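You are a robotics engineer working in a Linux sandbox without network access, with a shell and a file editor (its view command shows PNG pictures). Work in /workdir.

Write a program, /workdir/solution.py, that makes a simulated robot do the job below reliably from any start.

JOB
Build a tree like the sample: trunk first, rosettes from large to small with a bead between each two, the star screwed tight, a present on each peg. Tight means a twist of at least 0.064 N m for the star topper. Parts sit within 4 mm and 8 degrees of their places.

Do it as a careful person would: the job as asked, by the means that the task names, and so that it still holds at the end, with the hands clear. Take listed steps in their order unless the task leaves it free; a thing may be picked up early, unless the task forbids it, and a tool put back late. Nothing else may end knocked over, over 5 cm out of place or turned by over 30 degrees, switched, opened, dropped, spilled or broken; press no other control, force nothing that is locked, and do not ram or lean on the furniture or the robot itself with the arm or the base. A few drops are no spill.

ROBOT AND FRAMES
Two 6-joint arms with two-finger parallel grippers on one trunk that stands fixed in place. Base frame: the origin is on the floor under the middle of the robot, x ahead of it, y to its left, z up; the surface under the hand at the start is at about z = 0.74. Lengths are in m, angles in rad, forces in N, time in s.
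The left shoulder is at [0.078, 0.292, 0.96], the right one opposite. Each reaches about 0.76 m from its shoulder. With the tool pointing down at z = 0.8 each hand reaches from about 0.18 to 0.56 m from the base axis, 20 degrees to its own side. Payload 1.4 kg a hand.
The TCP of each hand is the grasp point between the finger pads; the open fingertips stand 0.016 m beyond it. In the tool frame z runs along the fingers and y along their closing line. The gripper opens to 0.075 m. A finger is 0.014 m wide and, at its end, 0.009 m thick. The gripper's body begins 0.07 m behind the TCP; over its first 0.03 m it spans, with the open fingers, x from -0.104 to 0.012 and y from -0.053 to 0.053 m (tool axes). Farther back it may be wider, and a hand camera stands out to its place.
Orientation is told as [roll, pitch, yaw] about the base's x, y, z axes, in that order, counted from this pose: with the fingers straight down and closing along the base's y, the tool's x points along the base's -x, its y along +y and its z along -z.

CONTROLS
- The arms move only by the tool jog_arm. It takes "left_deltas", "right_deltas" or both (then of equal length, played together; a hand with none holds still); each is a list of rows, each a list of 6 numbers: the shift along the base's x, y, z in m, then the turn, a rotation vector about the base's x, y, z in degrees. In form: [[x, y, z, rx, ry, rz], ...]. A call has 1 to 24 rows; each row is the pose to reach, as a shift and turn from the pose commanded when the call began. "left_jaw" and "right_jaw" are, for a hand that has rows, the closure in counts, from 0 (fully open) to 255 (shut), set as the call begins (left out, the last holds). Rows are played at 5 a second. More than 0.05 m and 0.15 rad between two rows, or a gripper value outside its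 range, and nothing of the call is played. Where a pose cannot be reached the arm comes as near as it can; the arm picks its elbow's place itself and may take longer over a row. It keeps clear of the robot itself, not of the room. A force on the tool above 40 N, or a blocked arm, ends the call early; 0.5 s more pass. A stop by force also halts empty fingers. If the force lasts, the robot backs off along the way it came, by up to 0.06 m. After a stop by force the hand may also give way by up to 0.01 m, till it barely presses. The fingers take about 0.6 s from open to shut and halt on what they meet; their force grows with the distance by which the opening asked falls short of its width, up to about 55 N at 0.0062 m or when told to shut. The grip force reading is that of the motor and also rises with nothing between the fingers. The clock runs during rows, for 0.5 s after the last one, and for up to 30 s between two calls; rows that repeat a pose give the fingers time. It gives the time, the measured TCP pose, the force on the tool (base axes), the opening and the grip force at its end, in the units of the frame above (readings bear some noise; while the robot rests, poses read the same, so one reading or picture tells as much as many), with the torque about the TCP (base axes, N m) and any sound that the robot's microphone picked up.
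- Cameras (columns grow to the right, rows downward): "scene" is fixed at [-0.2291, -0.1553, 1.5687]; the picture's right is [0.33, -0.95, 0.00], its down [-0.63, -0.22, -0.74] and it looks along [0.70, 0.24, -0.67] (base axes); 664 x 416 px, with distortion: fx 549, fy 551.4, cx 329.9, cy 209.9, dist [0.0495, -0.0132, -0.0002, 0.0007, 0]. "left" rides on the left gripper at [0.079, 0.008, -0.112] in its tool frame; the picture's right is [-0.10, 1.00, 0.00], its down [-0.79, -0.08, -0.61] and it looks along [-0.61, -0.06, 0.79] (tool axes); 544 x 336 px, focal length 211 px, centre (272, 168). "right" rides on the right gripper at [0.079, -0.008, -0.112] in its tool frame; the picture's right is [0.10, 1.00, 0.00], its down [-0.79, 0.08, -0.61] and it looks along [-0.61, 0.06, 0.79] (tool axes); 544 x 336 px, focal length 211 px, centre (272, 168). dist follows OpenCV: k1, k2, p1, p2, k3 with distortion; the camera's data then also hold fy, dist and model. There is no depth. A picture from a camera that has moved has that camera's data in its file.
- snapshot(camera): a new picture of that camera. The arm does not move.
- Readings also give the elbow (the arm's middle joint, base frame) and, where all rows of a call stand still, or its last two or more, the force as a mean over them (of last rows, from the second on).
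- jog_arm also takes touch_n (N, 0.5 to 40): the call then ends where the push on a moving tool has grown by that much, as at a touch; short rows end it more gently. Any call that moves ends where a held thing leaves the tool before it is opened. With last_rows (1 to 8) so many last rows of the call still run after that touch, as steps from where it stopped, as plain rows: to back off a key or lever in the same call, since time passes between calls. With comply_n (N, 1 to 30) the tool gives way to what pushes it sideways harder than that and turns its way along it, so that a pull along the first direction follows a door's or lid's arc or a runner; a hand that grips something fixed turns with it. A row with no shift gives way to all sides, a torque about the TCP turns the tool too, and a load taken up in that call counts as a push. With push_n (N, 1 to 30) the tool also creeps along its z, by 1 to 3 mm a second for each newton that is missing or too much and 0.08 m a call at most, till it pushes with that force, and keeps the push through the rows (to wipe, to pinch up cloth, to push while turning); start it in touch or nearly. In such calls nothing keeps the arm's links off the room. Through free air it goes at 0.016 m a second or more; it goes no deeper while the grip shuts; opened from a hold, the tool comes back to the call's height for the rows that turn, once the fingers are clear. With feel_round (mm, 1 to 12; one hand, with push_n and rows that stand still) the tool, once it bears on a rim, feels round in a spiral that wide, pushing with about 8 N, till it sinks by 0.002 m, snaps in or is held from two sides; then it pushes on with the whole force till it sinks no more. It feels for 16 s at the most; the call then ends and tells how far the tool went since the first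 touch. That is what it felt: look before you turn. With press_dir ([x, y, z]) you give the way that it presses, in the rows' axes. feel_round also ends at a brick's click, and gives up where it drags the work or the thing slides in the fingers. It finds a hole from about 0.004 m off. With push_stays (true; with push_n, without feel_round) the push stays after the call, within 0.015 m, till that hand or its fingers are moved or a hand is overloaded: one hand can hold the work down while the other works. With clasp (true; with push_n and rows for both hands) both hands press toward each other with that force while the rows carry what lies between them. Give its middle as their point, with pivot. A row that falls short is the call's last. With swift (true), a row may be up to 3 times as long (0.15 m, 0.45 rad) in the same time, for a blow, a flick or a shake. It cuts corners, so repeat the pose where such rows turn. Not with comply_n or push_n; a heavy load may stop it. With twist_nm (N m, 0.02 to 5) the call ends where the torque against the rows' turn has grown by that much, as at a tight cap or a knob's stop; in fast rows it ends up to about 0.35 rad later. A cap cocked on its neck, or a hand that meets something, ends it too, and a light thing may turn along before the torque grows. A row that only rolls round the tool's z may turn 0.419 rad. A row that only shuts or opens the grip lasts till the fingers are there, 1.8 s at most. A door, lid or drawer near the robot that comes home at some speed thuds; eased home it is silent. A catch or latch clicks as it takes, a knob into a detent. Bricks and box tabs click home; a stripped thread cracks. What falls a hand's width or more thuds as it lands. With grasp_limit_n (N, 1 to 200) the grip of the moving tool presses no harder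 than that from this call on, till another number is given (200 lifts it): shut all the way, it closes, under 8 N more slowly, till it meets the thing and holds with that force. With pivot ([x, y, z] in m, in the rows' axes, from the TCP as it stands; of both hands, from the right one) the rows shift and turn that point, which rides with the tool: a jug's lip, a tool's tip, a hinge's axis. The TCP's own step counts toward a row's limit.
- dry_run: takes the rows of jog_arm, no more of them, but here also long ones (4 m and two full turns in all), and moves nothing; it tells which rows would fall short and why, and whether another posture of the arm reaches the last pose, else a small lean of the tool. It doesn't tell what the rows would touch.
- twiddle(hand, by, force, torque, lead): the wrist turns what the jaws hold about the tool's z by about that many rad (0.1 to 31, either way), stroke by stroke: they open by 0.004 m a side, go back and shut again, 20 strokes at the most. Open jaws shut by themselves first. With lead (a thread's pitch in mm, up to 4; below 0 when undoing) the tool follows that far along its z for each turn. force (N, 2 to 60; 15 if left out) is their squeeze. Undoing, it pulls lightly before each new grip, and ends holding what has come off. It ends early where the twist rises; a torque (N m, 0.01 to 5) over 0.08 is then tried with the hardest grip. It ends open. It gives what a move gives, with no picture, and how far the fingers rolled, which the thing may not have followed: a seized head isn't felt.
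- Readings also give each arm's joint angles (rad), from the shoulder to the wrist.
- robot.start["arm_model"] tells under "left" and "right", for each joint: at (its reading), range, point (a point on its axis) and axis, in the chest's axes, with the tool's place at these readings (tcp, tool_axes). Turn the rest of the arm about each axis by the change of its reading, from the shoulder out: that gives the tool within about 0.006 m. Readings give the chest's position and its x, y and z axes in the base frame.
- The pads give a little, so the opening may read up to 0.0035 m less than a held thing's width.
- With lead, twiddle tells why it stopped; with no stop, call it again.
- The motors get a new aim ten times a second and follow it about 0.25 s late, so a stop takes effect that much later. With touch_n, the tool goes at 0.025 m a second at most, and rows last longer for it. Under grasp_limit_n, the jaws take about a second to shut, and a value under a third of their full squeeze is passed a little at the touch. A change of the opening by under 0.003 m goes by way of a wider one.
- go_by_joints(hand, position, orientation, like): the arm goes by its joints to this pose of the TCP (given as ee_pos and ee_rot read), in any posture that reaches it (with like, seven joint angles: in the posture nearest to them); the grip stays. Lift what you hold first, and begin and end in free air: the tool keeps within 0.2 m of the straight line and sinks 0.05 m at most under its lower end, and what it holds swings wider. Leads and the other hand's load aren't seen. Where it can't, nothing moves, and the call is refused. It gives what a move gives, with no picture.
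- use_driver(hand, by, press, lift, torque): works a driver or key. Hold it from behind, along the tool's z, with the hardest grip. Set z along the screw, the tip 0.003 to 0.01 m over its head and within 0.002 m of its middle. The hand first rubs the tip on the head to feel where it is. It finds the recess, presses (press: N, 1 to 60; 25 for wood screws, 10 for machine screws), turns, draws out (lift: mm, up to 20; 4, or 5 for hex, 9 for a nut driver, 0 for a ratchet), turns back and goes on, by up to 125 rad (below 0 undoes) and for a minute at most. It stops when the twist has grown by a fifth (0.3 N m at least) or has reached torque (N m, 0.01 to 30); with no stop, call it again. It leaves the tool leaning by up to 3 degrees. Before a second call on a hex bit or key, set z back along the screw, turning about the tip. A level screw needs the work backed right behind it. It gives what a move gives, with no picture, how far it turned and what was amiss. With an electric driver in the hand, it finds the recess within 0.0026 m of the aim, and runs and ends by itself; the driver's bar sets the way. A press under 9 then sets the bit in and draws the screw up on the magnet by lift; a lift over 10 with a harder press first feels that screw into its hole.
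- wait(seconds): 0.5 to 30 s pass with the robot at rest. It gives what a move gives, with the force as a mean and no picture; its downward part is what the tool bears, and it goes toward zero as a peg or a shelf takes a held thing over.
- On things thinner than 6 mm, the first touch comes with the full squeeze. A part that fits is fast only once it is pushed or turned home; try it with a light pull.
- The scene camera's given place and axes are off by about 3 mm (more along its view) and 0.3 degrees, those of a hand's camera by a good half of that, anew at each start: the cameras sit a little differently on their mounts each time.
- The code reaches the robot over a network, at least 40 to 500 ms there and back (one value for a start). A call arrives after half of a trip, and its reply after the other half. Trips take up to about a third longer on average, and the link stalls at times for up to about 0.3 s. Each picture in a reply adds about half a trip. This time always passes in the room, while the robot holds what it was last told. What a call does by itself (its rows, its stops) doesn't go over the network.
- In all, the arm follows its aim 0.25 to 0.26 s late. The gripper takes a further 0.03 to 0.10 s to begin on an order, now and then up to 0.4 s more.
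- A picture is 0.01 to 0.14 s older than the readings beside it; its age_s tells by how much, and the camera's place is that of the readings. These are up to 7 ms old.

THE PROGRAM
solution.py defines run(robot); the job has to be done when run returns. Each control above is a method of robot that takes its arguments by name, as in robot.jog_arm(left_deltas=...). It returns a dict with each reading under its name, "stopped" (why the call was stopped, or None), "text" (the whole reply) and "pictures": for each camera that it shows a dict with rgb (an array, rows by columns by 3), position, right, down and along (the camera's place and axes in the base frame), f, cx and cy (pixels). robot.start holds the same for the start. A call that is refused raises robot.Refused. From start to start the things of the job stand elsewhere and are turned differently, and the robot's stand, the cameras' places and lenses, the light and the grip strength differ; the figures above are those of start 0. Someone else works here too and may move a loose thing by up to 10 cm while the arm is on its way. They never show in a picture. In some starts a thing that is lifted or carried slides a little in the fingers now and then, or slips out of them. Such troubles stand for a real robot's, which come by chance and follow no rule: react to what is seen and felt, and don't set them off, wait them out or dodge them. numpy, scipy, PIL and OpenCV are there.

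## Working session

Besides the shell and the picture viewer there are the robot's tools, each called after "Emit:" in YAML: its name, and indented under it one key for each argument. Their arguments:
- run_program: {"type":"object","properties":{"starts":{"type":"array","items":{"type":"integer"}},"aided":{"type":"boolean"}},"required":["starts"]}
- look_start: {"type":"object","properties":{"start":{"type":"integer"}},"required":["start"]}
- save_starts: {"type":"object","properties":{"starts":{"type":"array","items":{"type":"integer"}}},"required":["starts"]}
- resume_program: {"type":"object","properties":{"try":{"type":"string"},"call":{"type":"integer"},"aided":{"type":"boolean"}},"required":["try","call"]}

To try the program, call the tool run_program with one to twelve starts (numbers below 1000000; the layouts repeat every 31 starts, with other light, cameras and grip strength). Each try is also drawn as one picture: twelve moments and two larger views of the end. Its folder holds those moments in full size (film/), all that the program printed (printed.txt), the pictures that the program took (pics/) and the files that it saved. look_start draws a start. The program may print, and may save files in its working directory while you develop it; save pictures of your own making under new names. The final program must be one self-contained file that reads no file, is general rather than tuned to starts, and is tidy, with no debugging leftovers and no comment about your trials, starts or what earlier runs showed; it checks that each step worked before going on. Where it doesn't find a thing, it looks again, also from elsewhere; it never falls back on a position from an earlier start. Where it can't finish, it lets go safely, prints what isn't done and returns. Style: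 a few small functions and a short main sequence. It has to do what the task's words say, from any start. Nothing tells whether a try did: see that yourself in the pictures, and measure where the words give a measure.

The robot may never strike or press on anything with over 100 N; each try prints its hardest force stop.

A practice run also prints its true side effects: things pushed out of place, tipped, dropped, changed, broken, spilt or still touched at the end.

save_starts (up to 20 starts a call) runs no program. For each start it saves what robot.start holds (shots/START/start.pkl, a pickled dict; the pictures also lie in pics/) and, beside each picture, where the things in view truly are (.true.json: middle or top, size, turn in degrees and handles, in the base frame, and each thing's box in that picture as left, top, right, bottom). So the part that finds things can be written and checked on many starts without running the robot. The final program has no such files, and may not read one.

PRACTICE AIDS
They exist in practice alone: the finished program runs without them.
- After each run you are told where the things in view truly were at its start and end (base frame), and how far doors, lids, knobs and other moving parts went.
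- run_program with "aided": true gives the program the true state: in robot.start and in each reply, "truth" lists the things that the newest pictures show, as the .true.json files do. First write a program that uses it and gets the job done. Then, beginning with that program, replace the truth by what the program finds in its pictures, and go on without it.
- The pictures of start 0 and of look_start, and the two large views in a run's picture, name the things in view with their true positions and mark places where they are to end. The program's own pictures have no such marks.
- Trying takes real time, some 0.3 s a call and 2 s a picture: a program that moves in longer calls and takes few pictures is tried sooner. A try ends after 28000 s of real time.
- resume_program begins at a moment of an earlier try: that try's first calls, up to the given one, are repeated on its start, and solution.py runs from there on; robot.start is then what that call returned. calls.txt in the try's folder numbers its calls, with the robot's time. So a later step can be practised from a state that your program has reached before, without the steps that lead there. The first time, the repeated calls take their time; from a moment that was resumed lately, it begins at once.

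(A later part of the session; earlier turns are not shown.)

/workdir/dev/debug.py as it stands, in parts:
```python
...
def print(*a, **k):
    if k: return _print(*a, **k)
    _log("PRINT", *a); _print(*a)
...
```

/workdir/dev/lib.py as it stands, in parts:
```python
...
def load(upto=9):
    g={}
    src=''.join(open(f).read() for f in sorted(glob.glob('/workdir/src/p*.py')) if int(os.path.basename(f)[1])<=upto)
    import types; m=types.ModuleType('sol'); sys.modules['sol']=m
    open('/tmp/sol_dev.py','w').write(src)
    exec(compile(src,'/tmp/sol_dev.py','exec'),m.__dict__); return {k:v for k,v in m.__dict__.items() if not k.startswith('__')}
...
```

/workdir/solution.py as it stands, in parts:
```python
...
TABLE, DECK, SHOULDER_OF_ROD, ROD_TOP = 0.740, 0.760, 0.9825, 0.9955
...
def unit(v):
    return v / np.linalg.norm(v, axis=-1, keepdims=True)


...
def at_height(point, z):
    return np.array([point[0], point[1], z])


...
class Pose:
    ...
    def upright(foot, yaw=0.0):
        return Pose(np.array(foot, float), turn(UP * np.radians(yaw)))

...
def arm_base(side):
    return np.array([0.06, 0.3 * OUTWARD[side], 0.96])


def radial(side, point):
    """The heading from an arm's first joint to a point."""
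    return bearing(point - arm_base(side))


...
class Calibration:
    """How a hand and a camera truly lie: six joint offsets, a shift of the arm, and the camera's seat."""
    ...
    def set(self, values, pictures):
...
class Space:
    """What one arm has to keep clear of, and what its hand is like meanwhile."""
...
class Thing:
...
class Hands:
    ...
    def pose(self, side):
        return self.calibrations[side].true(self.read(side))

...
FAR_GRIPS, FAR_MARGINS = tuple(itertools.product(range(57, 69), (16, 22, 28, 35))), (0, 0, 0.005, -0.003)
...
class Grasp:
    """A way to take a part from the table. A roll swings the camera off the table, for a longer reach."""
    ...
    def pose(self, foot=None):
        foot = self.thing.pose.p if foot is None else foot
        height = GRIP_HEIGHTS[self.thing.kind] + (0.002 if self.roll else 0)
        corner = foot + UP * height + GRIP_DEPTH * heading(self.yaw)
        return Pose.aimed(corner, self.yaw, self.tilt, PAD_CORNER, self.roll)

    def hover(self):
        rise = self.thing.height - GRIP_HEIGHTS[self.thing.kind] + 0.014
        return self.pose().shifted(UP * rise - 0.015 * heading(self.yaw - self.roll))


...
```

```bash
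cd /workdir; sed -n 990,1315p solution.py
```

```text
TAPS = np.array([(-0.5, 0), (-1.5, 0), (-1, 1.5), (-1, -1.5), (0.7, 0), (-2.5, 0)]) / 1000


@dataclass
class Grasp:
    """A way to take a part from the table. A roll swings the camera off the table, for a longer reach."""
    side: str
    thing: Thing
    yaw: float
    tilt: float
    width: float
    roll: float = 0.0
    gap: float = -1.0
    merit: float = -1.0

    @property
    def opening(self):
        return min(self.width + (0.045 if self.thing.kind == "star" else 0.018 if self.roll else 0.022), FULL_OPENING)

    def pose(self, foot=None):
        foot = self.thing.pose.p if foot is None else foot
        height = GRIP_HEIGHTS[self.thing.kind] + (0.002 if self.roll else 0)
        corner = foot + UP * height + GRIP_DEPTH * heading(self.yaw)
        return Pose.aimed(corner, self.yaw, self.tilt, PAD_CORNER, self.roll)

    def hover(self):
        rise = self.thing.height - GRIP_HEIGHTS[self.thing.kind] + 0.014
        return self.pose().shifted(UP * rise - 0.015 * heading(self.yaw - self.roll))


@dataclass
class Hold:
    """A part in a hand; `grip` is its pose in the tool's axes, `place` the part as it is to end."""
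    side: str
    thing: Thing
    grip: Pose
    width: float
    taken_at: float
    roll: float
    lean: float = 0.0
    place: Thing = None

    @property
    def tilt(self):
        return np.degrees(np.arccos(-self.grip.R[2, 2]))

    @property
    def lean_on_table(self):
        """A hand at its longest reach leaves a part a little steeper than it took it, to keep its camera clear."""
        return -4.0 if self.roll else 0.0

    @property
    def shape(self):
        return SHAPES["star's foot" if self.thing.kind == "star" else self.thing.kind]

    def tool_for(self, foot, yaw, tilt=None):
        """The tool's pose that puts the part's foot there; with a tilt, the part has swung upright in the pads."""
        if tilt is None:
            return Pose.aimed(foot, yaw, self.tilt + self.lean, self.grip.p, self.roll)
        pads = UP * (GRIP_HEIGHTS[self.thing.kind] + 0.005)
        return Pose.aimed(foot + pads, yaw, tilt, self.grip.world(pads))

    def spheres(self):
        thing, rim = self.thing, self.thing.radius - 0.01
        if thing.kind == "rosette":
            spheres = [(*(rim * heading(angle) + UP * 0.008), 0.011) for angle in range(0, 360, 20)]
        else:
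            spheres = [(0, 0, z, thing.radius) for z in (thing.radius * 0.8, thing.height - thing.radius * 0.8)]
        return np.array([(*self.grip.world(np.array(sphere[:3])), sphere[3]) for sphere in spheres])


class Job:
    def __init__(self, robot):
        self.hands, self.bench = Hands(robot), Bench()
        self.arms = self.hands.calibrations
        self.hold = self.unsure = None
        self.moves_left, self.troubled = 7, []

    def holds(self, side):
        return self.hold is not None and self.hold.side == side

    # Getting about

    def space(self, side, opening=None, things=None, alone=False):
        columns = self.bench.columns(self.bench.things() if things is None else things)
        load = self.hold.spheres() if self.holds(side) else None
        return Space(self.arms[side], columns, self.hands.opening(side) if opening is None else opening, load,
                     None if alone else self.hands.spheres(OTHER[side]))

    def troubles_at(self, pose):
        return sum(np.linalg.norm(pose.p - bad.p) < 0.06 and np.linalg.norm(pose.R - bad.R) < 0.15
                   for bad in self.troubled)

    def ease(self, side, pose):
        """Counted like a gap: a pose is worth less near the arm's limits, and where there has been trouble."""
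        room = self.arms[side].room(pose)
        return np.interp(room, (0, 0.015, 0.03, 0.08), (-0.015, -0.005, -0.002, 0)) - 0.003 * self.troubles_at(pose)

    def go(self, side, goal, opening=None):
        way = self.space(side, opening).route(self.hands.pose(side), goal)
        if way is None and not self.holds(OTHER[side]):
            self.park(OTHER[side], detour=False)
            way = self.space(side, opening).route(self.hands.pose(side), goal)
        if way is None:
            raise Trouble(f"the {side} arm has no free way")
        self.hands.move(side, *[pose for via in way[:-1] for pose in (via, via)], goal, opening=opening)
        self.hands.rest(side)
        self.hands.trust_reading(side, 0.6)

    def side_pose(self, side, x, y, z, yaw, tilt, origin=np.zeros(3)):
        """A pose given for the left hand, mirrored for the right one and kept off the robot and the wall."""
        point = np.array([max(origin[0] + x, 0.27), min(origin[1] + y * OUTWARD[side], self.bench.wall - 0.11), z])
        return Pose.aimed(point, yaw * OUTWARD[side], tilt)

    def park(self, side, detour=True):
        goal = self.side_pose(side, 0.35, 0.38, 1.11, 15, 43)
        if detour:
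            self.go(side, goal)
        else:
            self.hands.move(side, *self.space(side).route(self.hands.pose(side), goal) or [])

    def make_room(self, side, *poses, margin=0.03):
        """Parks the other arm if it is near any of these poses."""
        if any(self.space(side).gap(pose) < min(margin, self.space(side, alone=True).gap(pose)) for pose in poses):
            self.park(OTHER[side])

    def look_from(self, side, pose, opening=FULL_OPENING):
        self.go(side, pose, opening)
        return self.hands.snap(side)

    def looks(self, views, inward, origin=np.zeros(3)):
        """A picture from each of these views that each hand can get to."""
        for (x, y, *rest), side in itertools.product(views, SIDES):
            goal = self.side_pose(side, x, y - inward, *rest, origin)
            if self.space(side, FULL_OPENING, alone=True).gap(goal) > 0.01:
                self.make_room(side, goal, margin=0.005)
                yield self.look_from(side, goal)

    def survey(self, inward=0.0):
        """Maps the table from both hands and the scene camera, and looks closer if a part is missing."""
        pictures = [*self.looks(OVERVIEWS, inward), self.hands.snap("scene")]
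        if not self.bench.stand and not self.bench.calibrate(self.hands.calibrations, pictures):
            raise Trouble("the stand is not to be seen")
        self.bench.update(pictures)
        if not self.bench.all_found():
            self.bench.update([*pictures, *self.looks(CLOSER_VIEWS, inward, self.bench.stand.p)])

    # Taking and leaving parts

    def tilt_at_rod(self, side, kind):
        """The least tilt with which a hand brings a part over the rod."""
        corner = self.bench.stand.p + UP * (GRIP_HEIGHTS[kind] + HOVER + 0.01)
        return next((tilt for tilt in range(20, 90)
                     if self.arms[side].room(Pose.aimed(corner, radial(side, corner), tilt, PAD_CORNER)) > 0.014), 90)

    def grasps(self, thing, side, things, to_rod):
        """Ways for one hand to take a part among these things, each with its merit."""
        outward = radial(side, thing.pose.p)
        far = thing.kind == "present" and np.linalg.norm((thing.pose.p - arm_base(side))[:2]) > 0.69
        offsets = sorted(range(-39, 40, 3) if far else range(-90, 91, 10), key=abs)
        headings = [(outward + off, 2 * RADII[thing.kind], abs(off) * 2e-5) for off in offsets]
        if thing.kind == "star":
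            plate = bearing(thing.pose.R[:, 0])
            headings = [(plate + quarter + off, 0.048 if quarter % 180 else 0.010,
                         abs(off) * 1e-4 + (0.005 if quarter % 180 else 0))
                        for quarter in range(0, 360, 90) for off in (-16, -8, 0, 8, 16)]
        columns = self.bench.columns([other for other in things if other is not thing])
        needed = self.tilt_at_rod(side, thing.kind) if to_rod else 0
        for tilt, roll in [*itertools.product(TILTS, [0]), *(FAR_GRIPS if far else ())]:
            lean = max(needed - tilt, 0)
            for yaw, width, cost in headings if lean <= MOST_LEAN else []:
                grasp = Grasp(side, thing, yaw, tilt, width, roll * OUTWARD[side])
                space = Space(self.arms[side], columns, grasp.opening)
                if roll:
                    space.columns, space.least_room = columns + FAR_MARGINS, 0.0015
                grasp.gap = min(space.gap(grasp.pose()), space.gap(grasp.hover()))
                awkward = cost + abs(tilt - 46) * 1e-4 + lean * 1e-3 + (0.012 + roll * 1e-4 if roll else 0)
                grasp.merit = min(grasp.gap, 3 * grasp.gap, 0.012) + self.ease(side, grasp.pose()) - awkward
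                yield grasp

    def best_grasp(self, candidates, sides=SIDES, things=None, to_rod=False):
        things = self.bench.things() if things is None else things
        grasps = (grasp for thing in candidates for side in sides for grasp in self.grasps(thing, side, things, to_rod))
        return max(grasps, key=lambda grasp: grasp.merit, default=None)

    def in_reach(self, thing, things, sides=SIDES, gap=0.004):
        grasps = (grasp for side in sides for grasp in self.grasps(thing, side, things, thing.kind != "present"))
        return any(grasp.gap > gap and not grasp.roll for grasp in grasps)

    def look_poses(self, grasp):
        """A pose from which the hand's camera looks down on the part, and the hover pose."""
        hover, foot, space = grasp.hover(), grasp.thing.pose.p, self.space(grasp.side, grasp.opening)
        highs = [hover.turned(hover.R[:, 1] * np.radians(angle), foot).shifted(UP * up - heading(grasp.yaw) * back)
                 for angle, up, back in itertools.product((22, 14, 7, 0), (.02, .04, .06), (.01, .03, .05, -.01))]
        return max(highs, key=lambda high: min(space.gap(high), 0.01, space.arm.room(high) / 2)), hover

    def close_look(self, grasp):
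        """The part's pose as the hand's camera finds it on the way to its hover pose, or None.

        Where the part doesn't show from the hover pose, the hand rises for another look."""
        side, thing, (high, hover) = grasp.side, grasp.thing, self.look_poses(grasp)
        first = self.look_from(side, high, grasp.opening)
        if locate(first, SHAPES[thing.kind], thing.pose, 0.025, depth=0.006).support < 0.25:
            return None
        second = self.look_from(side, hover, grasp.opening)
        seen = find_standing([first, second], thing) or find_standing([second], thing)
        if not seen and (seen := find_standing([self.look_from(side, high, grasp.opening)], thing)):
            self.go(side, hover, grasp.opening)
        return seen

    def pick(self, candidates, sides=SIDES, to_rod=False):
        for leeway in (0.01, 0.015, 0.025):
            grasp = self.best_grasp(candidates, sides, to_rod=to_rod)
            if grasp is None or grasp.gap < LEAST_GAP:
                raise Trouble("the part is not to be seen" if grasp is None else "no hand can get at the part")
            side, thing, planned = grasp.side, grasp.thing, grasp.thing.pose
            self.make_room(side, grasp.hover(), grasp.pose())
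            seen = self.close_look(grasp)
            if seen is None:
                raise Trouble(f"the {thing.kind} is not where it was")
            thing.pose = Pose(at_height(seen.p, TABLE), seen.R)
            turned = abs(wrap(bearing(seen.R[:, 0]) - bearing(planned.R[:, 0]), 180))
            reachable = self.arms[side].room(grasp.pose(seen.p)) > 0.0005
            if np.linalg.norm(seen.p - planned.p) < leeway and turned < 12 and reachable:
                return self.take(grasp, seen)
            candidates, sides = [thing], [side]
        raise Trouble("the part does not stay put")

    def back_off(self, grasp, why):
        self.hands.set_fingers(grasp.side, grasp.opening)
        for _ in range(2):
            self.hands.move(grasp.side, grasp.hover())
            self.hands.trust_reading(grasp.side)
        raise Trouble(why)

    def take(self, grasp, seen):
        side, thing, goal = grasp.side, grasp.thing, grasp.pose(seen.p)
        above = goal.shifted(UP * 0.006)
        self.hands.move(side, goal.shifted(UP * 0.018), above, step=0.012)
        if np.linalg.norm(self.hands.pose(side).p - above.p) < 0.018:
            self.hands.trust_reading(side, 0.7)
            self.hands.move(side, goal, step=0.003)
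            self.hands.settle(side, goal, (0.0025, 0.003) if thing.height > 0.02 else (0.002, 0.0012))
        miss = self.hands.pose(side).world(PAD_CORNER)[2] - goal.world(PAD_CORNER)[2]
        if miss > (0.0035 + 0.0015 * self.troubles_at(goal) if grasp.roll else 0.0065):
            self.back_off(grasp, f"the hand does not get down to the {thing.kind}")
        width = self.hands.set_fingers(side, 0, GRIP_FORCE)
        tool = self.hands.pose(side)
        if abs(width - grasp.width + 0.001) > (0.009 if grasp.roll else 0.005):
            self.back_off(grasp, f"the fingers closed to {width * 1000:.0f} mm on the {thing.kind}")
        plate = tool.yaw + (90 if grasp.width > 0.04 else 0)
        grip = Pose.upright(seen.p, plate).seen_from(tool)
        grip.p[1] = goal.local(seen.p)[1]
        self.hold = Hold(side, thing, grip, width, grasp.yaw, grasp.roll)
        self.bench.loose.remove(thing)
        lifted = goal.shifted(UP * 0.03)
        self.hands.move(side, above, lifted if self.arms[side].room(lifted) > 0.015 else grasp.hover(), step=0.015)

    def part_from(self):
        """Notes that the part has left the hand; if it had a place to go to, it may be there."""
        self.hold, self.unsure = None, self.hold.place
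        if self.unsure:
            self.bench.placed.append(self.unsure)

    def let_go(self, up=0.012, back=0.025):
        """Opens the fingers and draws the hand this far clear of the part."""
        side, thing, width = self.hold.side, self.hold.thing, self.hold.width
        self.part_from()
        self.hands.set_fingers(side, min(width + (0.04 if thing.kind == "star" else 0.014), FULL_OPENING))
        here = self.hands.aim(side)
        self.hands.play(side, [here.shifted(UP * up - heading(here.yaw) * (RADII[thing.kind] + back))], step=0.015)

    def find_grip(self):
        """Sees through the hand's own camera how the part lies in the fingers now; returns the picture, or None."""
        hold, picture = self.hold, self.hands.snap(self.hold.side)
        fit = locate(picture, hold.shape, picture.tool.carrying(hold.grip), 0.014, behind="dark")
        if fit.support < 0.4:
            return None
        hold.grip = Pose(picture.tool.local(fit.pose.p), hold.grip.R)
        return picture

    def gap_to_leave(self, thing, yaw):
        """The least gap round the hand as it leaves the held part where `thing` stands."""
        hold = self.hold
        leave = Grasp(hold.side, thing, yaw, hold.tilt + hold.lean_on_table, hold.width, hold.roll)
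        space = Space(self.arms[hold.side], self.bench.columns(self.bench.things()), leave.opening)
        return min(map(space.gap, (leave.pose(), leave.hover()))) if space.arm.room(leave.hover()) > 0.015 else -1.0

    def free_spot(self, takers):
        """A place and heading to stand the held part, where one of `takers` can get it with the tree built."""
        side, thing, others = self.hold.side, self.hold.thing, self.bench.loose
        later, hull = [*others, *self.bench.whole_tree()], cv2.convexHull(self.bench.table.astype(np.float32))
        spots = [np.array([x, y, TABLE]) for x in np.arange(0.3, 0.7, 0.02) for y in np.arange(-0.5, 0.5, 0.02)
                 if cv2.pointPolygonTest(hull, (x, y), True) > 0]
        room = gaps_to_columns(np.c_[spots, np.full(len(spots), thing.radius)], self.bench.columns(later))
        needed = filter(None, (self.best_grasp([other], to_rod=other.kind != "present") for other in others))
        lanes = [self.arms[grasp.side].spheres(grasp.pose(), grasp.opening) for grasp in needed]
        for margin, k in itertools.product((0.008, 0.004, 0.001), np.argsort(-room)[:np.sum(room > 0.015)]):
            trial = Thing(thing.kind, Pose.upright(spots[k]), thing.radius)
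            column = np.array([[*spots[k][:2], thing.radius, TABLE + thing.height]])
            if any(gaps_to_columns(lane, column).min() < margin for lane in lanes):
                continue
            for yaw in radial(side, spots[k]) + np.array([0, -20, 20, -40, 40, -60, 60]):
                if self.gap_to_leave(trial, yaw) > margin and self.in_reach(trial, later, takers, margin):
                    return spots[k], yaw
        raise Trouble("there is no free place on the table")

    def set_down(self, spot, yaw):
        hold = self.hold
        hold.lean, hold.place = hold.lean_on_table, None
        goal = hold.tool_for(spot, yaw)
        over = max(goal.shifted(UP * 0.04), goal.shifted(UP * 0.025 - 0.015 * heading(yaw)),
                   key=lambda pose: min(self.arms[hold.side].room(pose), 0.015))
        self.make_room(hold.side, goal, over)
        self.go(hold.side, over)
        self.find_grip()
        self.hands.move(hold.side, *(hold.tool_for(spot + UP * up, yaw) for up in (0.01, -0.002)), step=0.008)
        hold.thing.pose = Pose.upright(spot, bearing(self.hands.pose(hold.side).carrying(hold.grip).R[:, 0]))
        self.bench.loose.append(hold.thing)
        self.let_go(up=hold.thing.height - GRIP_HEIGHTS[hold.thing.kind] + 0.014, back=0)

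    def put_back(self):
        self.set_down(self.hold.thing.pose.p, self.hold.taken_at)

    # Fitting parts onto the rod and the pegs
```

```bash
cd /workdir; sed -n 1444,1661p solution.py
```

```text
        else:
            self.bench.placed.remove(part)
        self.unsure = None

    def peg_heading(self, side, peg):
        """The heading from which the hand has most room at a peg."""
        hold, space = self.hold, self.space(side, self.hold.width + 0.014, alone=True)
        space.load, seat, outward = None, at_height(peg.p, DECK), radial(side, peg.p)

        def merit(yaw):
            way = [hold.tool_for(seat + shift, yaw) for shift in (UP * 0.025, 0, UP * 0.012 - heading(yaw) * 0.04)]
            return min(0.012, *map(space.gap, way)) + self.ease(side, way[0]) - abs(yaw - outward) * 5e-5

        return max(outward + np.arange(-90, 91, 5), key=merit)

    def fit_on_peg(self):
        """Sets the held present onto the peg on its arm's side."""
        hold, peg = self.hold, self.bench.peg(self.hold.side)
        yaw = self.peg_heading(hold.side, peg)
        hold.place = Thing("present", Pose.upright(at_height(peg.p, DECK)), RADII["present"])
        over = hold.tool_for(peg.p + UP * HOVER + 0.004 * unit(at_height(peg.p - self.bench.stand.p, 0)), yaw)
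        self.make_room(hold.side, over)
        self.go(hold.side, over.shifted(UP * 0.02))
        self.hands.move(hold.side, over, step=0.006)
        self.watch(OTHER[hold.side], peg.p + UP * 0.005, [15, 22, 30])
        top = self.enter(peg, SHAPES["peg"], yaw, 0.006)
        seat = at_height(self.foot(), top[2] - PEG_HEIGHT)
        self.hands.move(hold.side, hold.tool_for(seat - UP * 0.004, yaw), step=0.003)
        self.let_go()
        self.check_seat(hold.side, seat)

    # The star

    def swing(self, side, axis, degrees, drift=np.zeros(3), **options):
        """Turns the hand about an upright axis, which shifts by `drift` in a quarter turn."""
        start, angles = self.hands.aim(side), np.linspace(0, degrees, int(abs(degrees) / 6) + 2)[1:]
        way = (start.turned(UP * np.radians(angle), axis).shifted(drift * abs(angle) / 90) for angle in angles)
        reachable = itertools.takewhile(lambda pose: self.arms[side].room(pose) > 0.012, way)
        return self.hands.play(side, reachable, **options)

    def start_star(self):
        """Sets the held star onto the thread and gives it its first turn."""
        hold = self.hold
        self.onto_rod(0.003)
        axis, yaw = self.foot(), self.hands.aim(hold.side).yaw
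        self.hands.move(hold.side, hold.tool_for(axis - UP * 0.003, yaw))
        self.park(OTHER[hold.side])
        self.swing(hold.side, axis, -45)
        plate = bearing(self.hands.pose(hold.side).carrying(hold.grip).R[:, 0])
        hold.place.pose = Pose.upright(at_height(self.bench.stand.p, ROD_TOP - 0.007), plate)
        self.let_go(up=0.03, back=0.005)

    def at_star(self, side, foot, yaw, clear=0.0):
        """The pose that grips the star on the rod from this heading, or stands that far clear of it."""
        centre, widest = foot + UP * 0.049, radial(side, foot) + 55
        tilt = next((tilt for tilt in (70, 80) if self.arms[side].room(Pose.aimed(centre, widest, tilt)) > 0.02), 88)
        return Pose.aimed(centre + clear * (UP - heading(yaw)), yaw, tilt)

    def find_star(self, side):
        """The foot of the star on the rod as this arm reckons it, seen from both ends of a stroke."""
        star = self.bench.tree[-1]
        pictures = [self.look_from(side, self.at_star(side, star.pose.p, radial(side, star.pose.p) + off, 0.035))
                    for off in (-45, 45)]
        fits = [locate(picture, SHAPES["star"], star.pose, 0.015, 0.008) for picture in pictures]
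        if min(fit.support for fit in fits) < 0.3:
            raise Trouble("the star does not show on the rod")
        return triangulate(pictures, [fit.pose.p for fit in fits], star.pose.p[2])

    def press_home(self, side, foot):
        """Turns on after a stop, from which the arm springs back a little; True once the wrist reads a tight star."""
        twists = [0.0]
        while len(twists) < 5 and np.mean(twists[-2:]) < TIGHT:
            self.swing(side, foot, -2)
            self.hands.rest(side)
            twists.append(self.hands.state[side + "_wrist_torque"][2])
        return np.mean(twists[-2:]) >= TIGHT

    def stroke(self, side, foot, drift):
        """Takes the star anew and gives it a quarter turn.

        Returns the number of signs that it is tight, and how far the rod held the hand off its way."""
        star, middle = self.bench.tree[-1], radial(side, foot)
        yaw = middle + 10 + wrap(bearing(star.pose.R[:, 0]) - middle - 10, 90)
        goal = self.at_star(side, foot, yaw)
        clear = [self.at_star(side, foot, angle, 0.03) for angle in np.linspace(self.hands.aim(side).yaw, yaw, 4)]
        self.hands.move(side, *clear, clear[-1], goal.shifted(UP * 0.008), goal, angle=0.145)
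        self.hands.settle(side, goal, (0.0015, 0.002), np.zeros(3))
        width = self.hands.set_fingers(side, 0, GRIP_FORCE)
        stop = self.swing(side, foot, middle - 45 - yaw, drift, twist_nm=TWIST) if width > 0.005 else None
        signs = 1 + self.press_home(side, foot) if stop and "torque" in stop else 0
        end = self.hands.pose(side)
        strain = at_height(end.p - self.hands.aim(side).p, 0)
        self.hands.set_fingers(side, FULL_OPENING)
        self.hands.move(side, self.at_star(side, foot, end.yaw, 0.03), step=0.015)
        if width <= 0.005:
            raise Trouble("the fingers did not meet the star")
        star.pose = Pose.upright(star.pose.p, end.yaw + (90 if width > 0.03 else 0))
        return signs, strain

    def screw_star(self):
        """Turns the star down till there are two signs in a row that it is tight, or three if that comes early.

        The stand is loose and walks under a sideways push, so each stroke gives way to the strain of the last."""
        if len(self.bench.tree) < len(TREE):
            self.fetch("star")
            self.start_star()
        self.unsure = self.bench.tree[-1]
        side = min(SIDES, key=lambda side: np.linalg.norm(self.bench.stand.p - arm_base(side)))
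        self.park(OTHER[side])
        drift, strain, in_a_row = np.zeros(3), np.zeros(3), 0
        for count in range(40):
            if count % 9 == 0 or np.linalg.norm(strain) > 0.0035:
                foot = self.find_star(side)
            signs, strain = self.stroke(side, foot, drift)
            drift, in_a_row = drift + 0.7 * strain, in_a_row + signs if signs else 0
            if in_a_row >= (2 if count > 20 else 3):
                self.unsure = None
                return
        raise Trouble("the star turns without getting tight")

    # The steps of the job

    def parts(self, kind, radius=None):
        return [thing for thing in self.bench.loose if thing.matches(kind, radius)]

    def fetch(self, kind, radius=None):
        if not self.hold:
            self.pick(self.parts(kind, radius), to_rod=True)

    def gets_hidden(self, thing):
        """True for a part that can be had now, but not once the tree has grown."""
        if self.in_reach(thing, self.bench.tree_before(thing)):
            return False
        now, later = (self.best_grasp([thing], things=things).gap for things in (None, self.bench.tree_before(thing)))
        return now > max(later + 0.001, LEAST_GAP) and later < 0.004

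    def bring_forward(self):
        """Moves parts out from behind the stand, as long as there are tries left for that."""
        while self.moves_left and (hidden := list(filter(self.gets_hidden, self.bench.loose))):
            self.moves_left -= 1
            self.pick(hidden)
            self.set_down(*self.free_spot(SIDES))

    def stack(self, level):
        """Puts the part of this level onto the rod, unless it is there."""
        if len(self.bench.tree) > level:
            return
        if self.hold and not self.hold.place:
            self.put_back()
        if not self.hold:
            self.bring_forward()
        self.fetch(*TREE[level])
        self.thread()

    def pick_present(self, sides):
        """Takes a present with the hand on its peg's side if that is easy, else with any hand."""
        presents = sorted(self.parts("present"), key=lambda thing: -thing.pose.p[1])
        pairs = zip(presents, sides) if len(presents) == len(sides) else itertools.product(presents, sides)
        grasp = max((self.best_grasp([thing], [side]) for thing, side in pairs), key=lambda g: g.merit, default=None)
        self.pick(*(([grasp.thing], [grasp.side]) if grasp and grasp.merit > 0.001 else (presents, SIDES)))

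    def give_present(self, count):
        """Brings the presents on the pegs up to this count, passing one across the table if need be."""
        sides = self.bench.free_pegs()
        if len(SIDES) - len(sides) >= count:
            return
        if not self.hold:
            self.pick_present(sides)
        if self.hold.side not in sides or self.hold.roll:
            present = self.hold.thing
            self.set_down(*self.free_spot(sides))
            self.pick([present], sides)
        self.fit_on_peg()

    def recover(self, count):
        """Gets back to a known state after the `count`-th trouble of a step."""
        if self.hold and self.hands.opening(self.hold.side) < self.hold.width - 0.005:
            self.part_from()
        if self.hold and count % 2:
            return
        if self.hold:
            self.put_back()
        self.survey(0.02 * (count % 3))
        if self.unsure:
            self.settle_doubt()

    def attempt(self, step):
        """Does a step, again after each trouble; False if it won't work."""
        for count in range(10):
            try:
                if count:
                    self.recover(count)
                step()
                return True
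            except (Trouble, self.hands.robot.Refused, ValueError) as trouble:
                print(f"Trouble: {trouble}.")
                self.troubled += map(self.hands.pose, SIDES)
        return False

    def withdraw(self):
        if self.hold:
            self.put_back()
        for side in SIDES:
            self.park(side)


def run(robot):
    job = Job(robot)
    steps = [("finding the work", job.survey),
             *((f"the {kind} ({radius * 2000:.0f} mm)", functools.partial(job.stack, level))
               for level, (kind, radius) in enumerate(TREE[:-1])),
             ("screwing the star tight", job.screw_star), ("finding the pegs", job.survey),
             ("the first present", functools.partial(job.give_present, 1)),
             ("the second present", functools.partial(job.give_present, 2))]
    while steps and job.attempt(steps[0][1]):
        del steps[0]
    job.attempt(job.withdraw)
    print("Not done: " + ", ".join(name for name, _ in steps) if steps else "The tree is built.")
```

```bash
cd /workdir; grep -n "FAR_GRIPS\|FAR_MARGINS\|^TILTS\|LEAST_GAP =" solution.py | head; cat > /tmp/reach.py <<'E'
import sys; sys.path.insert(0,'/workdir')
import numpy as np, itertools
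import solution as S
from solution import *
arm=Calibration('left'); arm.set(np.zeros(15),[])
base=arm_base('left'); d=unit(at_height(np.array([.787,.019,0])-base,0))
print('distance', np.linalg.norm((np.array([.787,.019,0])-base)[:2]), 'from shoulder', np.linalg.norm(np.array([.787,.019,.755])-[.078,.292,.96]))
cols=np.array([[5,5,.01,.8]])
def best(r,grips,hover=True):
    th=Thing('present',Pose.upright(at_height(base+d*r,TABLE)),.014)
    out=radial('left',th.pose.p); b=(-1,None)
    for (tilt,roll),off in itertools.product(grips,range(-39,40,3)):
        g=Grasp('left',th,out+off,tilt,.028,roll)
        sp=Space(arm,cols,g.opening); sp.least_room=.0015
        gap=min(sp.gap(g.pose()),sp.gap(g.hover())) if hover else sp.gap(g.pose())
        if gap>b[0]: b=(gap,(tilt,roll,off))
    return b
for r in np.arange(.70,.79,.005):
    print(round(r,3), best(r,FAR_GRIPS))
E
python3 /tmp/reach.py; ls shots | wc -l; ls shots | head -40 | tr '\n' ' '
```

```text
979:MOST_LEAN, LEAST_GAP = 7, -0.005
983:TILTS = (47, 44, 50, 40, 53, 35, 56, 30, 59, 25)
985:FAR_GRIPS, FAR_MARGINS = tuple(itertools.product(range(57, 69), (16, 22, 28, 35))), (0, 0, 0.005, -0.003)
1158:        for tilt, roll in [*itertools.product(TILTS, [0]), *(FAR_GRIPS if far else ())]:
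1164:                    space.columns, space.least_room = columns + FAR_MARGINS, 0.0015
distance 0.7794164483766044 from shoulder 0.7869148619768216
0.7 (np.float64(0.020552106056749064), (57, 35, -39))
0.705 (np.float64(0.020552106056749064), (57, 35, -36))
0.71 (np.float64(0.020552106056749064), (57, 35, -33))
0.715 (np.float64(0.020552106056749064), (57, 35, -30))
0.72 (np.float64(0.020552106056749064), (57, 35, -24))
0.725 (np.float64(0.020552106056749064), (57, 35, -18))
0.73 (np.float64(0.01799497344683465), (58, 35, -12))
0.735 (np.float64(0.012863217021822693), (60, 35, -12))
0.74 (np.float64(0.007713352056372691), (62, 35, -12))
0.745 (np.float64(-3.1669684387169994e-05), (65, 35, -18))
0.75 (np.float64(-0.005199326418235062), (67, 35, -15))
0.755 (np.float64(-0.10082793170379703), (68, 35, -9))
0.76 (np.float64(-0.10578068697147427), (68, 35, -9))
0.765 (np.float64(-0.11073433497280963), (68, 35, -9))
0.77 (np.float64(-0.115688850756162), (68, 35, -9))
0.775 (np.float64(-0.12064421028698116), (68, 35, -9))
0.78 (np.float64(-0.1256003904062453), (68, 35, -9))
0.785 (np.float64(-0.13055736879112748), (68, 35, -9))
0.79 (np.float64(-0.1355151239177577), (68, 35, -9))
31
0 1 10 11 12 13 14 15 16 17 18 19 2 20 21 22 23 24 25 26 27 28 29 3 30 4 5 6 7 8 9 
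```

```bash
cd /workdir; python3 - <<'E'
import glob,cv2,numpy as np
def sheet(d,lo,hi,out):
    fs=[f for f in sorted(glob.glob(d+'/pics/*.png'),key=lambda f:int(f.split('/')[-1].split('_')[0])) if lo<=int(f.split('/')[-1].split('_')[0])<=hi]
    print([f.split('/')[-1] for f in fs])
    return fs
a=sheet('runs/039_start1035',480,587,0)
b=sheet('runs/039_start1028',540,640,0)
E
```

```text
['524_left.png', '527_left.png', '536_left.png', '539_left.png', '565_left.png', '568_left.png', '571_left.png', '574_right.png', '577_left.png', '580_right.png', '583_left.png', '586_right.png', '587_scene.png']
['555_left.png', '559_left.png', '580_left.png', '583_left.png', '617_left.png', '620_left.png', '623_left.png', '627_right.png', '630_left.png', '633_right.png', '636_left.png', '639_right.png', '640_scene.png']
```

```bash
cd /workdir; python3 - <<'E'
import glob,cv2,numpy as np
L=[('1035',n) for n in ['524_left','527_left','536_left','539_left','565_left','568_left']]+[('1028',n) for n in ['555_left','559_left','580_left','583_left','617_left','620_left']]
ims=[]
for s,n in L:
    im=cv2.resize(cv2.imread(f'runs/039_start{s}/pics/{n}.png'),(544,336))
    cv2.putText(im,s+' '+n,(5,20),0,0.6,(0,0,255),2); ims.append(im)
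cv2.imwrite('/tmp/s.png',np.vstack([np.hstack(ims[i:i+3]) for i in range(0,len(ims),3)]))
E
for s in 1035 1028; do ls runs/039_start$s/pics/*.png | sed 's/.*\///' | sort -n | awk -F_ '$1>430' | head -60 | tr '\n' ' '; echo; done
```

```text
442_right.png 443_left.png 445_right.png 446_left.png 462_left.png 465_left.png 524_left.png 527_left.png 536_left.png 539_left.png 565_left.png 568_left.png 571_left.png 574_right.png 577_left.png 580_right.png 583_left.png 586_right.png 587_scene.png 593_left.png 598_left.png 601_left.png 659_left.png 662_left.png 686_left.png 689_right.png 692_left.png 695_right.png 698_left.png 701_right.png 702_scene.png 705_right.png 708_right.png 719_right.png 720_left.png 722_right.png 723_left.png 725_right.png 726_left.png 738_right.png 741_left.png 744_left.png 755_left.png 756_right.png 758_left.png 759_right.png 768_left.png 
439_left.png 440_right.png 442_left.png 443_right.png 445_left.png 446_right.png 448_left.png 449_right.png 466_left.png 469_right.png 472_right.png 484_right.png 485_left.png 500_left.png 503_left.png 555_left.png 559_left.png 580_left.png 583_left.png 617_left.png 620_left.png 623_left.png 627_right.png 630_left.png 633_right.png 636_left.png 639_right.png 640_scene.png 646_left.png 651_left.png 654_left.png 718_left.png 721_left.png 746_left.png 749_right.png 752_left.png 755_right.png 758_left.png 761_right.png 762_scene.png 765_right.png 768_right.png 778_right.png 779_left.png 781_right.png 782_left.png 790_right.png 793_left.png 796_right.png 799_left.png 802_right.png 805_left.png 808_right.png 809_scene.png 812_left.png 815_right.png 818_left.png 821_right.png 824_left.png 827_right.png 
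```

View /tmp/s.png

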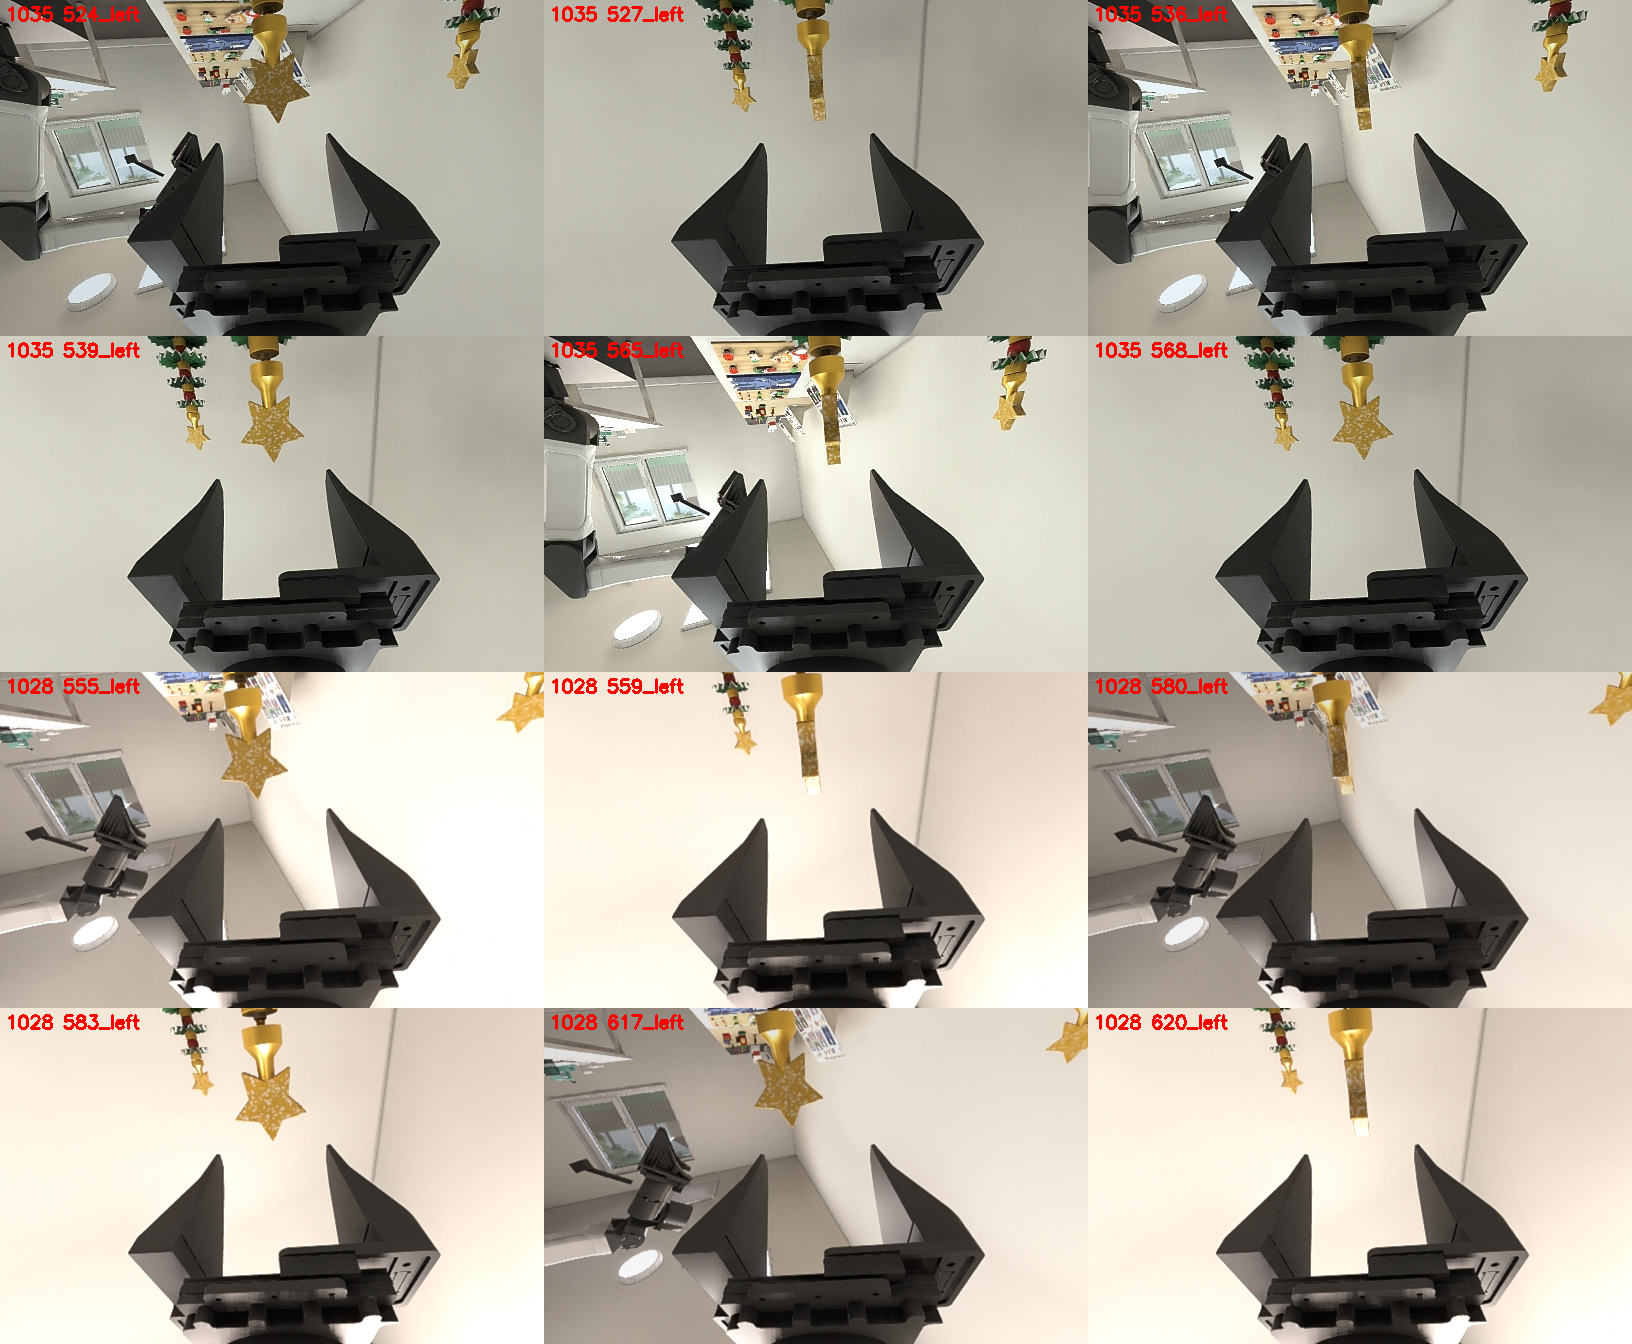

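```bash
cd /workdir; cat runs/039_start1026/pics/$(ls runs/039_start1026/pics | grep left.json | sed -n 30p) | head -c 700; echo; cat > /tmp/ang.py <<'E'
import glob,json,numpy as np
# start: (stand at start, stand at end, star at end)
T={1012:(-83,-89,-145),1013:(-86,-88,21),1014:(-91,-94,25),1015:(-93,-96,20),1016:(-79,-81,-158),1017:(-76,-79,26),1018:(-94,-97,-149),1019:(-90,-94,-48),1020:(-87,-89,26),1021:(-91,-93,-161),1022:(86,79,-151),1023:(-88,-96,-146),
1024:(-100,-99,-156),1025:(90,87,29),1026:(-89,-97,-36),1027:(-83,-86,26),1028:(-86,-101,14),1029:(-91,-91,21),1030:(-89,-93,39),1031:(-90,-93,-160),1032:(-90,-93,30),1033:(-91,-94,-150),1034:(-89,-92,18),1035:(-84,-99,117)}
for s,(a,b,c) in T.items():
    d=glob.glob(f'runs/03[89]_start{s}')[0]
    P=[]
    for f in glob.glob(d+'/pics/*.json'):
        n,cam=f.split('/')[-1][:-5].split('_')[:2]
        if cam in('left','right'): P.append((int(n),cam,f))
    P.sort()
    # the first long gap between pictures is the first series of strokes
    k=next(i for i in range(len(P)-1) if P[i][0]>300 and P[i+1][0]-P[i][0]>=20 and P[i][1]==P[i-1][1]==P[i+1][1] and P[i][0]-P[i-1][0]<=4)
    n,cam,f=P[k-3]
    j=json.load(open(f)); j=j.get('camera',j) if isinstance(j.get('camera',0),dict) else j
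    right,down,along=[np.array(j[x]) for x in('right','down','along')]
    y=right+(0.06*along*-1-0.08*down if cam=='left' else 0.06*along+0.08*down)
    yaw=np.degrees(np.arctan2(y[1],y[0]))-90
    print(s,cam,n,'hand yaw %5.0f'%yaw,'rel end %4d'%((c-b)%180),'turn mod 90: %3.0f'%(((yaw-a)-(c-b))%90))
E
python3 /tmp/ang.py
```

```text
{"position": [0.3402, 0.2865, 1.0239], "right": [0.803, 0.5901, 0.0829], "down": [-0.0874, -0.0209, 0.996], "along": [0.5895, -0.8071, 0.0349], "f": 211.0, "cx": 272.0, "cy": 168.0, "age_s": 0.023}
1012 right 438 hand yaw    40 rel end  124 turn mod 90:  89
1013 right 481 hand yaw    27 rel end  109 turn mod 90:   4
1014 right 426 hand yaw    28 rel end  119 turn mod 90:   0
1015 right 427 hand yaw    23 rel end  116 turn mod 90:  90
1016 right 462 hand yaw    22 rel end  103 turn mod 90:  88
1017 right 435 hand yaw    28 rel end  105 turn mod 90:  89
1018 right 417 hand yaw    32 rel end  128 turn mod 90:  88
1019 left 466 hand yaw   -45 rel end   46 turn mod 90:  89
1020 right 473 hand yaw    26 rel end  115 turn mod 90:  88
1021 right 484 hand yaw    22 rel end  112 turn mod 90:   1
1022 right 423 hand yaw    35 rel end  130 turn mod 90:  89
1023 right 425 hand yaw    42 rel end  130 turn mod 90:  90
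1024 right 512 hand yaw    20 rel end  123 turn mod 90:  87
1025 right 408 hand yaw    33 rel end  122 turn mod 90:   1
1026 left 476 hand yaw   -31 rel end   61 turn mod 90:  87
1027 right 478 hand yaw    27 rel end  112 turn mod 90:  88
1028 right 484 hand yaw    27 rel end  115 turn mod 90:  88
1029 right 466 hand yaw    17 rel end  112 turn mod 90:  86
1030 right 471 hand yaw    44 rel end  132 turn mod 90:   1
1031 right 444 hand yaw    23 rel end  113 turn mod 90:  90
1032 right 425 hand yaw    34 rel end  123 turn mod 90:   1
1033 right 450 hand yaw    34 rel end  124 turn mod 90:   1
1034 right 423 hand yaw    22 rel end  110 turn mod 90:   1
1035 right 445 hand yaw    39 rel end   36 turn mod 90:  87
```

```bash
cd /workdir; cmp solution.py dev/final_037.py && cmp solution.py runs/039_start1035/solution.py && echo unchanged; grep -n -E "open\(|imwrite|truth|pickle|debug|TODO" solution.py; grep -c "print(" solution.py; cat runs/03[789]_start*/printed.txt | sort | uniq -c | sort -rn
```

```text
unchanged
2
     35 The tree is built.
     10 Trouble: no hand can get at the part.
      5 Trouble: the present is not where it was.
      3 Trouble: the trunk is not where it was.
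      2 Trouble: the star does not show on the rod.
      2 Trouble: the rosette is not where it was.
      1 Trouble: the right arm stopped: stopped in row 8 (right hand): the held thing left the tool; the commanded pose is now the measured one.
      1 Trouble: the hand does not get down to the present.
      1 Trouble: the cameras do not show the present over its pin.
      1 Trouble: the bead is not where it was.
      1 Not done: the second present
```

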